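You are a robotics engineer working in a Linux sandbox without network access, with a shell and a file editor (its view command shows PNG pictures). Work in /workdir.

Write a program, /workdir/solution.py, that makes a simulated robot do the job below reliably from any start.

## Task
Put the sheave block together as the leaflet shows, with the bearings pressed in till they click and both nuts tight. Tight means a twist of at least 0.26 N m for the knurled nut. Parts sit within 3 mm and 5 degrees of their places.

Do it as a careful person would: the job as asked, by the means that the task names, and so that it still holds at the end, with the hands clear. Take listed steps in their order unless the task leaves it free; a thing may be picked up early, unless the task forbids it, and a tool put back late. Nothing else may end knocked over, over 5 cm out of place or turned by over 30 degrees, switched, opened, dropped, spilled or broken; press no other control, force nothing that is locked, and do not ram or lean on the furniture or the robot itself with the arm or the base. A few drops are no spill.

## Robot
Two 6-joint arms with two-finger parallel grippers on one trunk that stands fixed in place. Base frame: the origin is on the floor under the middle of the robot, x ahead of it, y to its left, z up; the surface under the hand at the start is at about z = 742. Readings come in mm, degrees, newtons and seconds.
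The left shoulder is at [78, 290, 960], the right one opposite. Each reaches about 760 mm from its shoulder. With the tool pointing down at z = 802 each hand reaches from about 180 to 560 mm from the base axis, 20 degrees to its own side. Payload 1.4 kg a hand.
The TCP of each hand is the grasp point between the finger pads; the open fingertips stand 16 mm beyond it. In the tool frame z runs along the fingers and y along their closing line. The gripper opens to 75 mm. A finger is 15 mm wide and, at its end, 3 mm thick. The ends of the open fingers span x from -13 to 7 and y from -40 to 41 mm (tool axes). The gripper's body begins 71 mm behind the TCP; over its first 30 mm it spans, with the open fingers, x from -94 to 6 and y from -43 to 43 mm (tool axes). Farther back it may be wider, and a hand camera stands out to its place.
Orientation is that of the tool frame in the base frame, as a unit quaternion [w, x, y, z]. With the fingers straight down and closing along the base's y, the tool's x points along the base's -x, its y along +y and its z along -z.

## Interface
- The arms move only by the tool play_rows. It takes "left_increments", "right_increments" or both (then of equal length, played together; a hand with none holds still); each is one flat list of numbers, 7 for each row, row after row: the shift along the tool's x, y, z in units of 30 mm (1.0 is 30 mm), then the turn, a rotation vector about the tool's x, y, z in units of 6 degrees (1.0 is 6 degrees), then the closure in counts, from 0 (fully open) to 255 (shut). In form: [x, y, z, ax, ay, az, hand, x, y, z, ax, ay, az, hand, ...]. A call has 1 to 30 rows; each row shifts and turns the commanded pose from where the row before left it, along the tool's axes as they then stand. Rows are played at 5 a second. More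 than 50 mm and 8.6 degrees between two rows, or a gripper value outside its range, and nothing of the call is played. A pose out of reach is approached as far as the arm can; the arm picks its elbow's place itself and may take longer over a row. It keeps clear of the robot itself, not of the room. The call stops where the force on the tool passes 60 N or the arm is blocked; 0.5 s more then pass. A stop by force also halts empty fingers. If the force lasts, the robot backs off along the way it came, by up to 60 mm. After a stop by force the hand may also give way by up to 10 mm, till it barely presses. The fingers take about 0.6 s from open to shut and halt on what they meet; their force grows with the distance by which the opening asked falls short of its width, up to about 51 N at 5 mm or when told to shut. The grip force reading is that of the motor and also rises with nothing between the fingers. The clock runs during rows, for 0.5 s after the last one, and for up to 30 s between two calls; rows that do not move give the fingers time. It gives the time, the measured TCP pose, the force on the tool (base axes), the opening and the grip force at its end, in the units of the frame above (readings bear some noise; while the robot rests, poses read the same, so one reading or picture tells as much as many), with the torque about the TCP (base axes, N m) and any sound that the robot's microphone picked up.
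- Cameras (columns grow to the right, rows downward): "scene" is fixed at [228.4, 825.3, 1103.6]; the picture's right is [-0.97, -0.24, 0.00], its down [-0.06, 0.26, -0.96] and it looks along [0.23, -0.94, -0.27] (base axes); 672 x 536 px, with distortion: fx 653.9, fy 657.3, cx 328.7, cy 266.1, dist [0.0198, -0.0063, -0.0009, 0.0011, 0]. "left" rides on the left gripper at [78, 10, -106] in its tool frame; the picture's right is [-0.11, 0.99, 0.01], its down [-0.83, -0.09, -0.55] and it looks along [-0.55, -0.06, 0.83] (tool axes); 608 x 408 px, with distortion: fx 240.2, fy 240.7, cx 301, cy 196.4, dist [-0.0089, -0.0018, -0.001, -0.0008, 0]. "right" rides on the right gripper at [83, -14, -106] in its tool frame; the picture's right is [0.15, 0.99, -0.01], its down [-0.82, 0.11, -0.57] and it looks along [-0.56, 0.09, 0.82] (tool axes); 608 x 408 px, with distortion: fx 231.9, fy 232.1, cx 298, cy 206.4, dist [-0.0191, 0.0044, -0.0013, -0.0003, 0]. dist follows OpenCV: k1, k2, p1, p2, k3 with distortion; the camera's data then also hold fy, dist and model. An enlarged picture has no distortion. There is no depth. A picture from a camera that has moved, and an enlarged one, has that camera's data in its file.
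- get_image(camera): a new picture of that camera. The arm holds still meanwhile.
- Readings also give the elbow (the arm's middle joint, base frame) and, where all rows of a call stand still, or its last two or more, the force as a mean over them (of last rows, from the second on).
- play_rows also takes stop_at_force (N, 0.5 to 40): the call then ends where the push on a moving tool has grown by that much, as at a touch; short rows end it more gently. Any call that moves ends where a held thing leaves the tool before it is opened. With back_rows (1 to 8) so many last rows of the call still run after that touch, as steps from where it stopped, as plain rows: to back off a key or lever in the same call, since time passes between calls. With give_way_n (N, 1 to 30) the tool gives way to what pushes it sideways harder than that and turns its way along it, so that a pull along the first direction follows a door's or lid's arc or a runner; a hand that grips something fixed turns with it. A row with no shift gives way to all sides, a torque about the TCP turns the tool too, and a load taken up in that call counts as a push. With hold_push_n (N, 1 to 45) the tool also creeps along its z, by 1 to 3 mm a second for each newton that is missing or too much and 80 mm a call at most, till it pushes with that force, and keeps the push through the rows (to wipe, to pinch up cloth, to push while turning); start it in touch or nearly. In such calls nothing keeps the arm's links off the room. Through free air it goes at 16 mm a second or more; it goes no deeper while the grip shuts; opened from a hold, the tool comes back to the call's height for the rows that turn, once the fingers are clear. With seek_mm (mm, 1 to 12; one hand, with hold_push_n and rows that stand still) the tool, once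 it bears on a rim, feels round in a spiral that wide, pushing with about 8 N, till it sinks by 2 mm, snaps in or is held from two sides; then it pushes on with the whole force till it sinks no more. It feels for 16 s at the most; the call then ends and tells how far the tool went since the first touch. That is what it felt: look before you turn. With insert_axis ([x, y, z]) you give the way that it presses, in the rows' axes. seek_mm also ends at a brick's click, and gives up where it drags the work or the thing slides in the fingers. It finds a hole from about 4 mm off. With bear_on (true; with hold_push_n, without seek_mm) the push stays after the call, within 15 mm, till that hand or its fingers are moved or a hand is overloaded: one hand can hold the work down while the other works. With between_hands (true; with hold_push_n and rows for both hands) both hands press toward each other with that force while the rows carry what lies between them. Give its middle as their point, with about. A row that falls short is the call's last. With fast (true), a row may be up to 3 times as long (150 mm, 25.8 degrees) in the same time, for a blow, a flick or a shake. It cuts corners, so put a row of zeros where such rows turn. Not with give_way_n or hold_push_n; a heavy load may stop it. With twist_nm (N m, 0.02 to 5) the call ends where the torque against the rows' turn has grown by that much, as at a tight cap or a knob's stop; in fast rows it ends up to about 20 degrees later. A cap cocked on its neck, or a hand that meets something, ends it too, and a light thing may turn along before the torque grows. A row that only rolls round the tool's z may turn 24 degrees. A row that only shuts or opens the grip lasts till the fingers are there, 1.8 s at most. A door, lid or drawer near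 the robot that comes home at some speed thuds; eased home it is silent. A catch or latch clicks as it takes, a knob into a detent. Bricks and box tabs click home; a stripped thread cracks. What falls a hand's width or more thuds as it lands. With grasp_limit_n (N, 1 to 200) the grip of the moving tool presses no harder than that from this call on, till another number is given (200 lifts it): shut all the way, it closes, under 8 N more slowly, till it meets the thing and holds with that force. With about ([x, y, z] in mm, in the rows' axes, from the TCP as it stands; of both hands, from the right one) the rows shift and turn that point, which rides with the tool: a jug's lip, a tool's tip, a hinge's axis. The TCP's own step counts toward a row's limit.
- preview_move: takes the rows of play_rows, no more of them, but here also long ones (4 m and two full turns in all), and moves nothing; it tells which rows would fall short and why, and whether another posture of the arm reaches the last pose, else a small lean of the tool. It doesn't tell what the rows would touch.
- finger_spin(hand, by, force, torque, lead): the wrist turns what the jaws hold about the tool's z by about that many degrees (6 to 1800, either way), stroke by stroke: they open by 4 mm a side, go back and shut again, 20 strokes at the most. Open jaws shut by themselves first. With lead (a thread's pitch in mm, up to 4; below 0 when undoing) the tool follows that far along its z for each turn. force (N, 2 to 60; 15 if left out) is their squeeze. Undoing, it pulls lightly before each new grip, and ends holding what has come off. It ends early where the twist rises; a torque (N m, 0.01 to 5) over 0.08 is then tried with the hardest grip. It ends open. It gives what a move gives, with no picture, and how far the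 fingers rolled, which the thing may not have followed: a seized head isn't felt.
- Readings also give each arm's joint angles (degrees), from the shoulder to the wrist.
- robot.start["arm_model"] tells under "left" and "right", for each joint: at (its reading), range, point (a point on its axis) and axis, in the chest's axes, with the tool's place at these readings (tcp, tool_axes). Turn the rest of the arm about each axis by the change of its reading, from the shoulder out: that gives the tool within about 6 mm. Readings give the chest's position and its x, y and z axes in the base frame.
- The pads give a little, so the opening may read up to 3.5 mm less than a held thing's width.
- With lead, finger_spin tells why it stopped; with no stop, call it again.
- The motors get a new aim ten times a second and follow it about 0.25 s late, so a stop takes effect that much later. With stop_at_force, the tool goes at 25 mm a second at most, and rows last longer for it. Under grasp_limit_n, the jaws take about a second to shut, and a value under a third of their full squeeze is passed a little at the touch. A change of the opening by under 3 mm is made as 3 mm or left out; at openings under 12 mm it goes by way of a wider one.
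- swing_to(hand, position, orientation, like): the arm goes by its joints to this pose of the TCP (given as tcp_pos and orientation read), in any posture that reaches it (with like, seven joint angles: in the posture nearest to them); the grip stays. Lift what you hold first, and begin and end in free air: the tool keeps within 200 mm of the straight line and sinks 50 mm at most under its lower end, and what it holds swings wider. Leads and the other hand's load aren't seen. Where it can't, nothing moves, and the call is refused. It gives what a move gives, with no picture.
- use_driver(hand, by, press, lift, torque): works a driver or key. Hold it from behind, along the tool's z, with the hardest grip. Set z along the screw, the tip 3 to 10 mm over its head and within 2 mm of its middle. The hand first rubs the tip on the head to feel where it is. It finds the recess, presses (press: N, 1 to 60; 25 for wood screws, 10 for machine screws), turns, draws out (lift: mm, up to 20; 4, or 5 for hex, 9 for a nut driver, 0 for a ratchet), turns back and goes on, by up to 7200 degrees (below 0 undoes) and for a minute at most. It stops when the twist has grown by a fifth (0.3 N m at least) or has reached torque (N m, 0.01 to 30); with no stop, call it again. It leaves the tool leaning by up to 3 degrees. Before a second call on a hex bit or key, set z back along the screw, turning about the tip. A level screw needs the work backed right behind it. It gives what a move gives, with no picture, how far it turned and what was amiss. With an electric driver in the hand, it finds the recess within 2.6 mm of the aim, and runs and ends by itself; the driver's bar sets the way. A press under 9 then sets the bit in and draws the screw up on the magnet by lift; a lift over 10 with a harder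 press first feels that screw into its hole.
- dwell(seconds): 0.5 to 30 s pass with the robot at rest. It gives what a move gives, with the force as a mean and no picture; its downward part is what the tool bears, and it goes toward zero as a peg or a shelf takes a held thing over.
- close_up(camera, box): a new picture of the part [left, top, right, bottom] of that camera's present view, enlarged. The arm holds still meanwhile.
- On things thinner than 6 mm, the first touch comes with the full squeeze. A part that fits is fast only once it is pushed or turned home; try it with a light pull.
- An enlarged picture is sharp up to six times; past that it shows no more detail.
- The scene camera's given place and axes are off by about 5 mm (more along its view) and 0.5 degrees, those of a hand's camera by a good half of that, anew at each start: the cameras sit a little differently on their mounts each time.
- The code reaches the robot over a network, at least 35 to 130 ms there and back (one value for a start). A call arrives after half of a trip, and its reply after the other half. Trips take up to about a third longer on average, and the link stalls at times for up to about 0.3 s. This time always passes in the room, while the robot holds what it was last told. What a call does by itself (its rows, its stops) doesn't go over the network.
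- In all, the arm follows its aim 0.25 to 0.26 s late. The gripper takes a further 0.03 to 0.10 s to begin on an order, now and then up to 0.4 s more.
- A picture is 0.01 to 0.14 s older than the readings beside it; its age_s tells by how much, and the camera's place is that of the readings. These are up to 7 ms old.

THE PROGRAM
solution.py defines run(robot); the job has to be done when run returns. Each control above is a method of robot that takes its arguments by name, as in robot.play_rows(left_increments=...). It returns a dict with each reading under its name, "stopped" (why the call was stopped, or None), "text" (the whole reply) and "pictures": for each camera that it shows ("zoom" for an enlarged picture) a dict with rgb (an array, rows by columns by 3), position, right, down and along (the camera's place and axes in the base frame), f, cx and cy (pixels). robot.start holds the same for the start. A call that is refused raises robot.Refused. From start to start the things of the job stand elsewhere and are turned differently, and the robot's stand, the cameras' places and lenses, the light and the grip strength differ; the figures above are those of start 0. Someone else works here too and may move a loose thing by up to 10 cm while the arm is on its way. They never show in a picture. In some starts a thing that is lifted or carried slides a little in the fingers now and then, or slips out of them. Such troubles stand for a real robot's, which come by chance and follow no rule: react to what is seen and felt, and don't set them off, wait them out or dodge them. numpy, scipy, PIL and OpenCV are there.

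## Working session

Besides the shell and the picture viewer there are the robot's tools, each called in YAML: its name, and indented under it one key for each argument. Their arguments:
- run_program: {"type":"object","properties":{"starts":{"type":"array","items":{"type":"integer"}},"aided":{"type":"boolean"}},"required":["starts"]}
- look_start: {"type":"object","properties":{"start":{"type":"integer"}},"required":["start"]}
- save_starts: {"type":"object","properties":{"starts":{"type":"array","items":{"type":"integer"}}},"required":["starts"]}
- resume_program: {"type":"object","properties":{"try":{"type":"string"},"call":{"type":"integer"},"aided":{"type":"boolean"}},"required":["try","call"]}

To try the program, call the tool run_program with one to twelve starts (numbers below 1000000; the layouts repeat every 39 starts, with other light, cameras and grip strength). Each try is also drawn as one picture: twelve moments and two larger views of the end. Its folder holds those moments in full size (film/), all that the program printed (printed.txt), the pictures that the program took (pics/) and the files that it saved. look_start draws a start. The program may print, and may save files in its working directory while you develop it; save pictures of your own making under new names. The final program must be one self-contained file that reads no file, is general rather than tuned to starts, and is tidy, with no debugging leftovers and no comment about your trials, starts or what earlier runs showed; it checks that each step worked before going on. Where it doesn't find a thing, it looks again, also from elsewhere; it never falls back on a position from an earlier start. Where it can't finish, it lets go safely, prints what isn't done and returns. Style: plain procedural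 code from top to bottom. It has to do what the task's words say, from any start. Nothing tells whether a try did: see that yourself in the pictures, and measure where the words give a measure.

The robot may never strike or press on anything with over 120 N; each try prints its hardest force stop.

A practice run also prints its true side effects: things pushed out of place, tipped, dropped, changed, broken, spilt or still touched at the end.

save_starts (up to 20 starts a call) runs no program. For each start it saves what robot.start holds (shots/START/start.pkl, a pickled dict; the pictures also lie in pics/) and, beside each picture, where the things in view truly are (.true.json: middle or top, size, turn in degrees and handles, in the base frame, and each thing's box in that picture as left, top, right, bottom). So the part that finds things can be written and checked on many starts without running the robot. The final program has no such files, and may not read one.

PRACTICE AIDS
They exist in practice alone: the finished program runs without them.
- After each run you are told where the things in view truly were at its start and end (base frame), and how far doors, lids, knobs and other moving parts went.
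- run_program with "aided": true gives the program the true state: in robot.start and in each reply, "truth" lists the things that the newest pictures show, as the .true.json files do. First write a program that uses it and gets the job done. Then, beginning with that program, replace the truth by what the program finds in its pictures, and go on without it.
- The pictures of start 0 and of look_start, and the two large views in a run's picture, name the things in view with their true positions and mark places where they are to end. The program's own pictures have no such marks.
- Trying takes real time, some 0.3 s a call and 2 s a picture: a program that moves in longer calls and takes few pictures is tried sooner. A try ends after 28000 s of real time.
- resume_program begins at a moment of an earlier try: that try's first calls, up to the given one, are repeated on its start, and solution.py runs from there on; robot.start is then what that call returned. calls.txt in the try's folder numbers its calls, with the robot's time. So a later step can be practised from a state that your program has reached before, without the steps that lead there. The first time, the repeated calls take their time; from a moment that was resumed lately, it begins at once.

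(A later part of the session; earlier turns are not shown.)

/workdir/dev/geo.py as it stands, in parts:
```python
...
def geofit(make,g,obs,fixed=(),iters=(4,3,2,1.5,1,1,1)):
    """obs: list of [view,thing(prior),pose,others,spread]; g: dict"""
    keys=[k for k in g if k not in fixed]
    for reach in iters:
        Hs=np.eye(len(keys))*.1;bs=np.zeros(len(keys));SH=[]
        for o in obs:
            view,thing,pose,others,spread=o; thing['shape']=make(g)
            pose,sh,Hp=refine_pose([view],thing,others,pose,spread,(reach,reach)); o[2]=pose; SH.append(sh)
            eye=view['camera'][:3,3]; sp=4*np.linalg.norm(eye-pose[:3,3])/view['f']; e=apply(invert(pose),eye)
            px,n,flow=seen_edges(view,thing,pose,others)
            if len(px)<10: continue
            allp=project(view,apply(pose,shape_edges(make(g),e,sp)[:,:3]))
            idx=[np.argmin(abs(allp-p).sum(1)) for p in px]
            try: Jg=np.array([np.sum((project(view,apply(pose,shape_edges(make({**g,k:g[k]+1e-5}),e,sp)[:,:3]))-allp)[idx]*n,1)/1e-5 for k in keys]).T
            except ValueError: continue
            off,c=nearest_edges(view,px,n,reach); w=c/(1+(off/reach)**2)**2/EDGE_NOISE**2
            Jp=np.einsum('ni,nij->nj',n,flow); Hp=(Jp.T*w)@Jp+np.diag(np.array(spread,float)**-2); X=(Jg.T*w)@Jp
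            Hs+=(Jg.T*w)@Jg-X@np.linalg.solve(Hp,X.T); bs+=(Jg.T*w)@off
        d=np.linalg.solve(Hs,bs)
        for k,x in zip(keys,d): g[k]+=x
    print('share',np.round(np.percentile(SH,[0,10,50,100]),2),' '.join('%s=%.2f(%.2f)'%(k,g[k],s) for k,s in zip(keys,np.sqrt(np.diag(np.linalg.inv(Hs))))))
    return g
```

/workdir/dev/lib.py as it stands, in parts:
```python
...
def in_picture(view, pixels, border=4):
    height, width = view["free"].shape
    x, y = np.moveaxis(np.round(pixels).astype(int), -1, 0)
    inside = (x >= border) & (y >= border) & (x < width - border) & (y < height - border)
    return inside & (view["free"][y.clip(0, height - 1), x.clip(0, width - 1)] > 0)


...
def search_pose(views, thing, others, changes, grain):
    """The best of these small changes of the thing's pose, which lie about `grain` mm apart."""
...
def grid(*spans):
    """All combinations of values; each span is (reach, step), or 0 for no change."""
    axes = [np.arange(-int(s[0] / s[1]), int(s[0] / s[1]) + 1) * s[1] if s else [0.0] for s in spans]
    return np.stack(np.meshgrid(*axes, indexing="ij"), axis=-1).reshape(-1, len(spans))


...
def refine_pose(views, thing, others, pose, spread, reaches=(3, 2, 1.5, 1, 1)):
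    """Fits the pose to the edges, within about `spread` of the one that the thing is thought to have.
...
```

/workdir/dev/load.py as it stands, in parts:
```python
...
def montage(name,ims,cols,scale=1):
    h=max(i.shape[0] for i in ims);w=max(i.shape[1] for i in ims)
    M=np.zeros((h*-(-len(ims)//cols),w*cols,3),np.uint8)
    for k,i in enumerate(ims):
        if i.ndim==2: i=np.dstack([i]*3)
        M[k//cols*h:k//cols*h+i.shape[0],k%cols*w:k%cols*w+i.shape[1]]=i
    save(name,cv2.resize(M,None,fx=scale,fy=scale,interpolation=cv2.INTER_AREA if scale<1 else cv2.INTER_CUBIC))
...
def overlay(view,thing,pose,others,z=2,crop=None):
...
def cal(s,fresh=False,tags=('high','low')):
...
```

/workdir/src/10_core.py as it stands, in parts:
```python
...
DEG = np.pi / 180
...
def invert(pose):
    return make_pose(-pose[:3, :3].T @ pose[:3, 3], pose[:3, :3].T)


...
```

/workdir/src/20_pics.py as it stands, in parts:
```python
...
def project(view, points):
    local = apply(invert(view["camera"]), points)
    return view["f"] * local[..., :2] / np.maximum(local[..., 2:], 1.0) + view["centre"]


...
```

View /workdir/v/a.png

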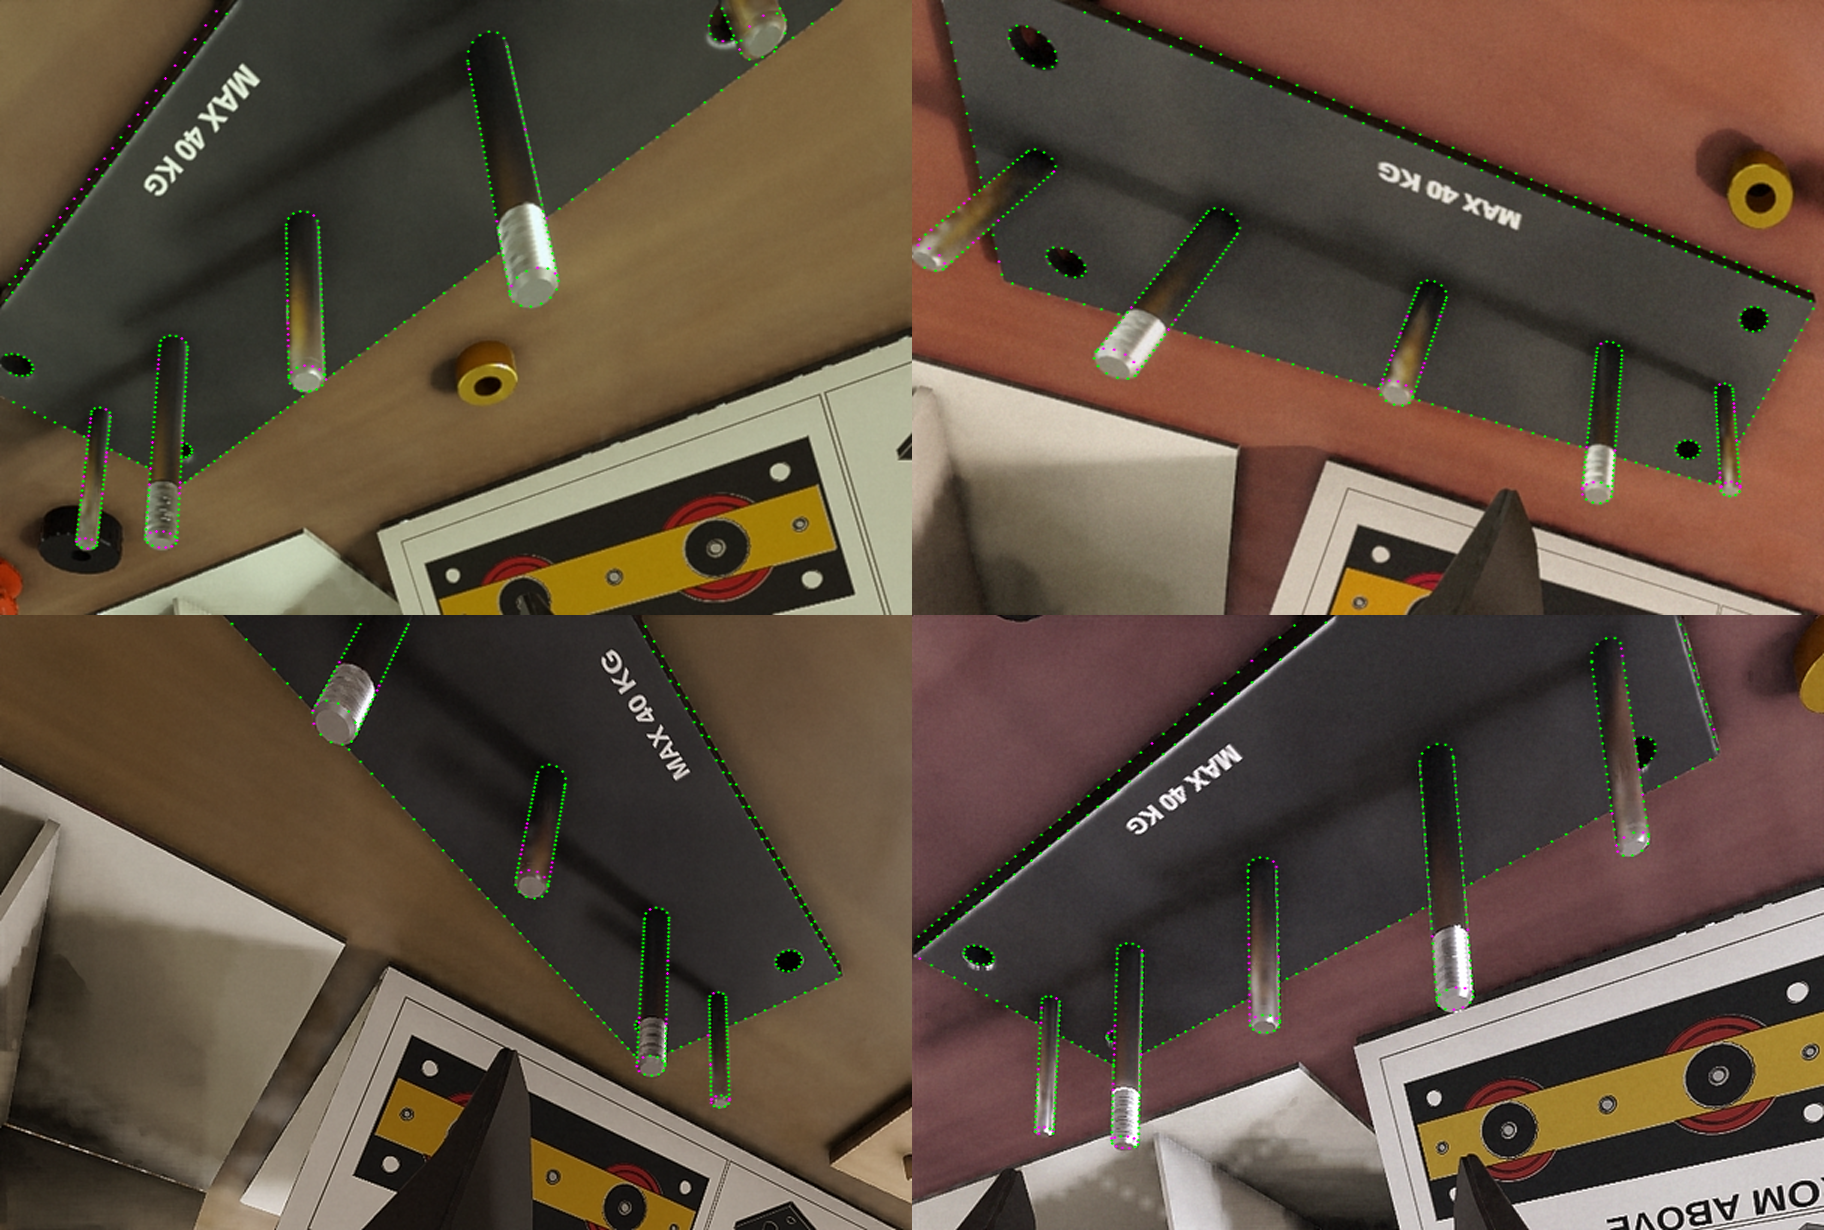

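```bash
cd /workdir/dev && cat > t21.py <<'EOF'
from geo import *
M={'cover':(lambda g:{'slabs':[(g['L'],g['W'],0,g['t'])],'rings':[(x,0,r,g['t']) for x,r in[(-54,g['ra']),(54,g['ra']),(0,g['rm']),(-94,g['re']),(94,g['re'])]]},dict(L=106,W=17,t=4,ra=4.5,rm=4.5,re=3.5),[]),
'sheave':(lambda g:{'drums':[(0,0,g['R'],0,g['f']),(0,0,g['R'],g['h']-g['f'],g['h'])],'cores':[(0,0,24,0,17)],'rings':[(0,0,g['r'],g['h'])]},dict(R=28.9,h=18,f=2.5,r=11),['R']),
'bearing':(lambda g:{'drums':[(0,0,g['rb'],g['z0'],g['z1']),(0,0,g['R'],g['z1'],12),(0,0,g['rh'],12,g['h'])],'rings':[(0,0,g['r'],g['h']),(0,0,g['blue'],12)]},dict(R=12.9,rb=11,z0=0,z1=10,rh=7,h=16,r=4.3,blue=10.5),['R'])}
for k,R,h,r in[('spacer',9,10,4.3),('pillar',9,45,4.3),('roller',7,45,3.3),('washer',12,3,4.3),('nut',16,14,4.3)]:
    M[k]=(lambda g:{'drums':[(0,0,g['R'],0,g['h'])],'rings':[(0,0,g['r'],g['h'])]},dict(R=R,h=h,r=r),[])
O={k:[] for k in M}
for s in(0,3,4,10,20,29):
    job,V=cal(s); T=job['things']
    for t in T:
        if t['kind']=='plate': continue
        for v in V:
            d=np.linalg.norm(v['camera'][:3,3]-t['pose'][:3,3])
            if v['f']/d>2.2 and in_picture(v,project(v,t['pose'][:3,3]),25):
                p=search_pose([v],t,T,grid((3,1),(3,1),0,0,0,0),1); sp=[3,3,1,.002,.002,.01]
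                p,sh,_=refine_pose([v],t,T,p,sp)
                if sh>.55: O[t['kind']].append([v,t,p,[],sp])
for k,(make,g,fx) in M.items(): print(k,len(O[k]),end=' '); geofit(make,g,O[k],[],(2,1.5,1,1,1,1))
EOF
time python3 t21.py
```

```text
cover 0 Traceback (most recent call last):
  File "/workdir/dev/t21.py", line 18, in <module>
    for k,(make,g,fx) in M.items(): print(k,len(O[k]),end=' '); geofit(make,g,O[k],[],(2,1.5,1,1,1,1))
                                                                ~~~~~~^^^^^^^^^^^^^^^^^^^^^^^^^^^^^^^^
  File "/workdir/dev/geo.py", line 22, in geofit
    print('share',np.round(np.percentile(SH,[0,10,50,100]),2),' '.join('%s=%.2f(%.2f)'%(k,g[k],s) for k,s in zip(keys,np.sqrt(np.diag(np.linalg.inv(Hs))))))
                           ~~~~~~~~~~~~~^^^^^^^^^^^^^^^^^^
    return _quantile_unchecked(
        a, q, axis, out, overwrite_input, method, keepdims, weights)
    return _ureduce(a,
                    func=_quantile_ureduce_func,
    ...<5 lines>...
                    overwrite_input=overwrite_input,
                    method=method)
    r = func(a, **kwargs)
    result = _quantile(arr,
                       quantiles=q,
    ...<2 lines>...
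                       out=out,
                       weights=wgt)
    slices_having_nans = np.isnan(arr[-1, ...])
                                  ~~~^^^^^^^^^
IndexError: index -1 is out of bounds for axis 0 with size 0

real	0m5.101s
user	0m5.407s
sys	0m0.321s
```

```bash
cd /workdir/dev && sed -i "s/v\['f'\]\/d>2.2/v['f']\/d>1.5/; s/for k,(make,g,fx) in M.items(): print/for k,(make,g,fx) in [x for x in M.items() if O[x[0]]]: print/" t21.py && python3 t21.py; cat > t22.py <<'EOF'
from geo import *
ims=[]
for s,k in((10,1),(3,0)):
    job,V=cal(s); a=job['arms'][k]
    T=[v for v in V if v['tag']=='tips' and v['arm'] is a]; v=T[0]; print([t['gap'] for t in T],[t['centre'] for t in T])
    m=np.uint8(255*(np.mean([t['rgb'] for t in T],0)/255)**.6)
    ims+=[cv2.resize(m[130:,:200],None,fx=2.3,fy=2.3,interpolation=cv2.INTER_CUBIC),cv2.resize(m[130:,-200:],None,fx=2.3,fy=2.3,interpolation=cv2.INTER_CUBIC)]
montage('a',ims,4)
EOF
python3 t22.py
```

```text
cover 1 share [0.97 0.97 0.97 0.97] L=106.62(1.11) W=17.12(0.21) t=1.66(1.31) ra=4.35(0.38) rm=4.27(0.39) re=3.32(0.55)
sheave 1 share [0.93 0.93 0.93 0.93] R=29.23(0.17) h=14.62(1.12) f=0.03(0.46) r=10.88(3.16)
bearing 3 share [0.65 0.7  0.92 0.93] R=13.12(0.09) rb=10.85(0.28) z0=0.59(0.50) z1=12.00(0.28) rh=7.09(0.14) h=16.09(0.26) r=4.06(0.17) blue=10.88(3.16)
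spacer 17 share [0.56 0.78 0.82 0.86] R=8.94(0.06) h=9.41(0.18) r=4.06(0.10)
pillar 2 share [0.74 0.75 0.79 0.84] R=8.95(0.12) h=45.04(0.77) r=4.14(0.23)
roller 6 share [0.76 0.82 0.9  0.94] R=6.89(0.06) h=44.72(0.38) r=3.26(0.11)
washer 3 share [0.76 0.77 0.8  0.81] R=11.97(0.16) h=2.30(0.58) r=4.25(0.28)
nut 5 share [0.67 0.67 0.72 0.9 ] R=15.97(0.11) h=13.43(0.29) r=4.17(0.20)
[74.9, 74.9, 74.9, 74.9] [array([305.2, 244.7]), array([305.2, 244.7]), array([305.2, 244.7]), array([305.2, 244.7])]
[75.1, 75.1, 75.1, 75.1] [array([290.7, 232.5]), array([290.7, 232.5]), array([290.7, 232.5]), array([290.7, 232.5])]
```

View /workdir/v/a.png

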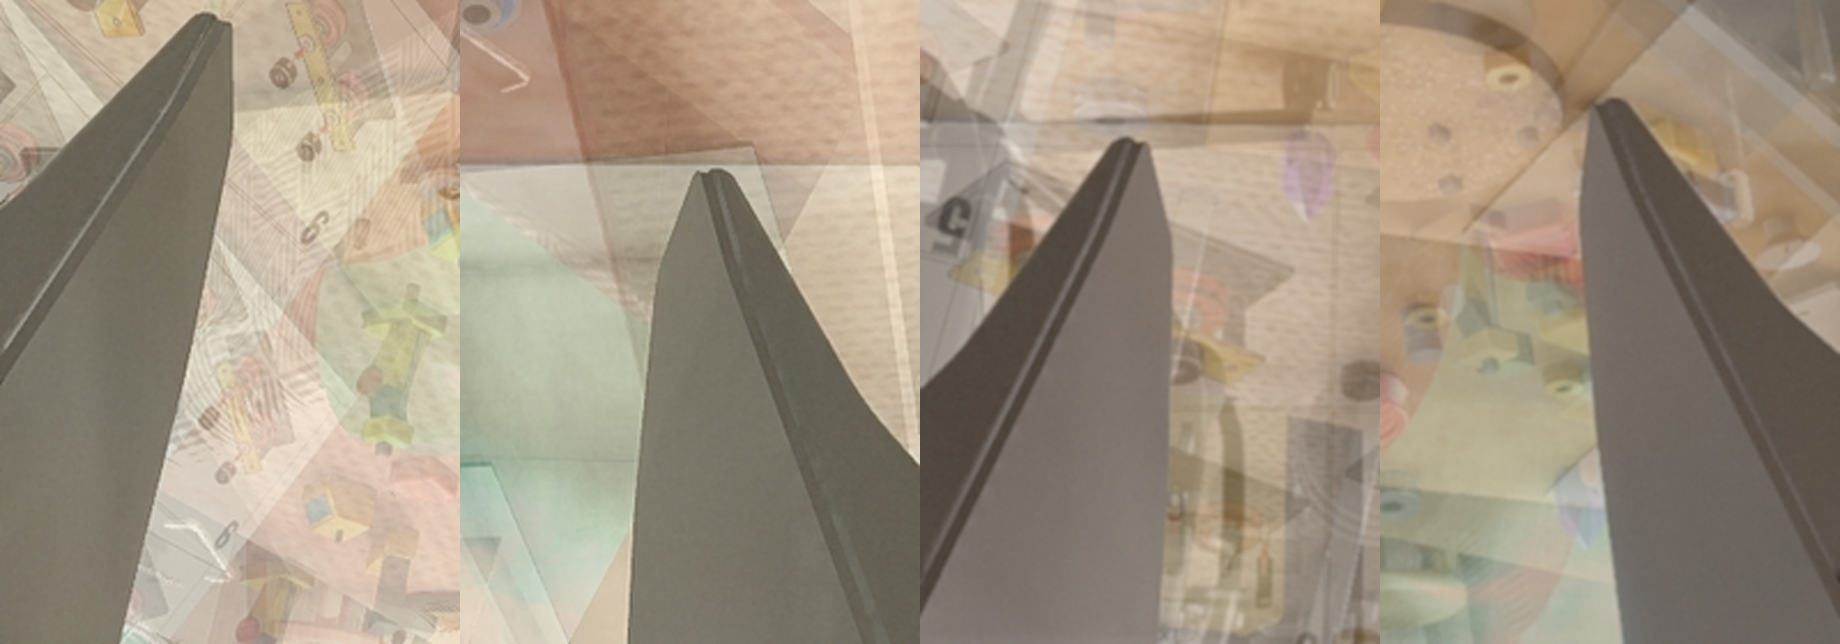

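```bash
cd /workdir/dev && cat > t22.py <<'EOF'
from geo import *
def make(g):
    P=[(g['xb2'],0,-26),(g['xb1'],0,0),(g['xb0'],0,g['z0']),(g['xf'],0,g['z']),(g['xf'],g['t0'],g['z']),(g['xf'],g['t1'],-18)]
    return {'lines':[tuple((x,s*(g['g']+y),z) for x,y,z in pr) for s in(-1,1) for pr in zip(P,P[1:])]}
g=dict(xb2=-48,xb1=-20,xb0=-6,xf=6.5,z=16,z0=16,t0=3,t1=10,g=37.5)
obs=[]
for s in(0,3,4,10,20,29):
    job,V=cal(s)
    for a in job['arms']:
        T=[v for v in V if v['tag']=='tips' and v['arm'] is a]; v=dict(T[0],rgb=np.uint8(np.mean([t['rgb'] for t in T],0)),free=T[0]['filled'])
        t={'shape':make(g),'pose':v['tool']}
        obs.append([v,t,search_pose([v],t,[],grid((9,.5),(7,.5),0,0,0,0),1.5),[],[1.5,1.5,1.5,.003,.003,.003]])
geofit(make,g,obs,['g','z'],(8,8,6,6,4,4,3,3,2,2,1.5,1,1,1,1,1))
D=np.array([np.r_[(d:=invert(o[1]['pose'])@o[2])[:3,3],cv2.Rodrigues(d[:3,:3])[0].ravel()/DEG] for o in obs]); print(D,D.mean(0),D.std(0))
montage('a',[overlay(*[obs[k][i] for i in(0,1,2,3)],1.5)[150:] for k in(0,7)],2)
EOF
python3 t22.py
```

```text
share [0.13 0.17 0.22 0.36] xb2=-72.94(3.16) xb1=-57.42(1.68) xb0=-49.23(0.82) xf=-40.56(0.56) z0=17.49(0.59) t0=4.51(0.15) t1=4.06(0.31)
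[[ 0.   -0.08 -0.73  0.   -0.01 -0.  ]
 [-0.64 -0.27 -0.92  0.01 -0.01  0.  ]
 [ 0.47  0.77  0.59 -0.01  0.01 -0.  ]
 [-0.74 -1.39  1.32  0.03  0.01 -0.01]
 [ 0.33 -0.03  0.08 -0.    0.   -0.01]
 [ 0.21 -0.09  1.08  0.02  0.01  0.  ]
 [-0.09  0.36 -0.54 -0.01 -0.01 -0.  ]
 [-0.01 -0.1   0.33 -0.    0.    0.  ]
 [-0.98  0.49 -0.64 -0.   -0.01  0.  ]
 [-0.75 -0.4  -0.87  0.01 -0.01  0.01]
 [-0.33 -0.   -0.27 -0.   -0.    0.  ]
 [ 0.18  0.2  -0.07 -0.01  0.    0.01]] [-0.19 -0.04 -0.05  0.   -0.    0.  ] [0.46 0.51 0.72 0.01 0.01 0.  ]
```

View /workdir/v/a.png

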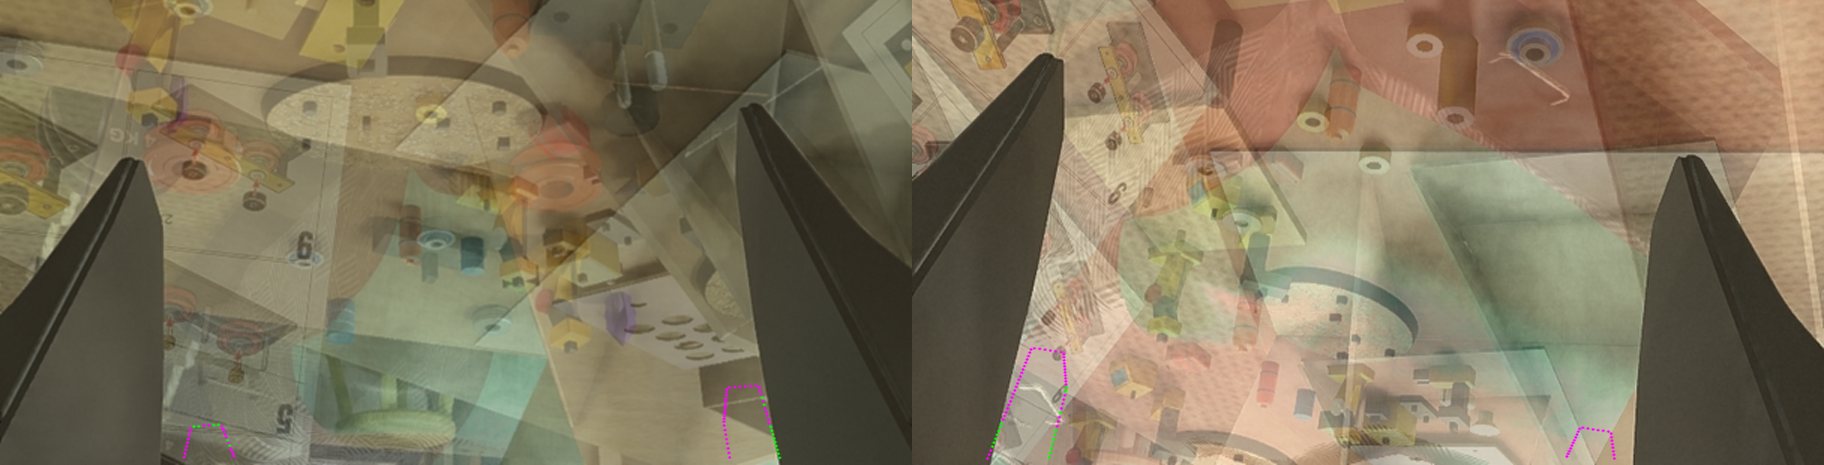

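```bash
cd /workdir/dev && python3 - <<'EOF'
s=open('geo.py').read()
s=s.replace("bs+=(Jg.T*w)@off","gone=invert(thing['pose'])@pose; gone=np.r_[gone[:3,3],cv2.Rodrigues(gone[:3,:3])[0].ravel()]; bs+=(Jg.T*w)@off-X@np.linalg.solve(Hp,(Jp.T*w)@off-gone/np.array(spread,float)**2)")
s=s.replace("g[k]+=x","g[k]+=np.clip(x,-1,1)")
open('geo.py','w').write(s)
EOF
python3 t22.py
```

```text
share [0.81 0.84 0.89 0.94] xb2=-33.37(0.62) xb1=-18.11(0.44) xb0=-3.90(0.45) xf=7.49(0.43) z0=16.16(0.23) t0=2.47(0.09) t1=8.49(0.09)
[[-0.16  0.07 -0.53 -0.07 -0.01  0.05]
 [-0.46 -0.05 -1.4  -0.03 -0.    0.04]
 [ 1.4   1.44  0.57  0.04 -0.02 -0.08]
 [-0.13 -0.46 -0.68  0.03 -0.01  0.02]
 [ 0.89 -0.91  0.46 -0.04 -0.    0.  ]
 [-0.34 -0.39 -1.1  -0.08 -0.01  0.07]
 [-0.29  0.08 -0.02  0.03 -0.03 -0.04]
 [ 0.01 -0.04  1.34 -0.02 -0.01  0.06]
 [-0.48  0.21 -2.58  0.03 -0.01 -0.02]
 [-0.05 -0.03 -0.06  0.01 -0.    0.03]
 [ 0.06 -0.06 -0.67  0.05 -0.03 -0.03]
 [-0.27 -0.04  0.95  0.06  0.01  0.02]] [ 0.02 -0.02 -0.31  0.   -0.01  0.01] [0.54 0.53 1.05 0.05 0.01 0.04]
```

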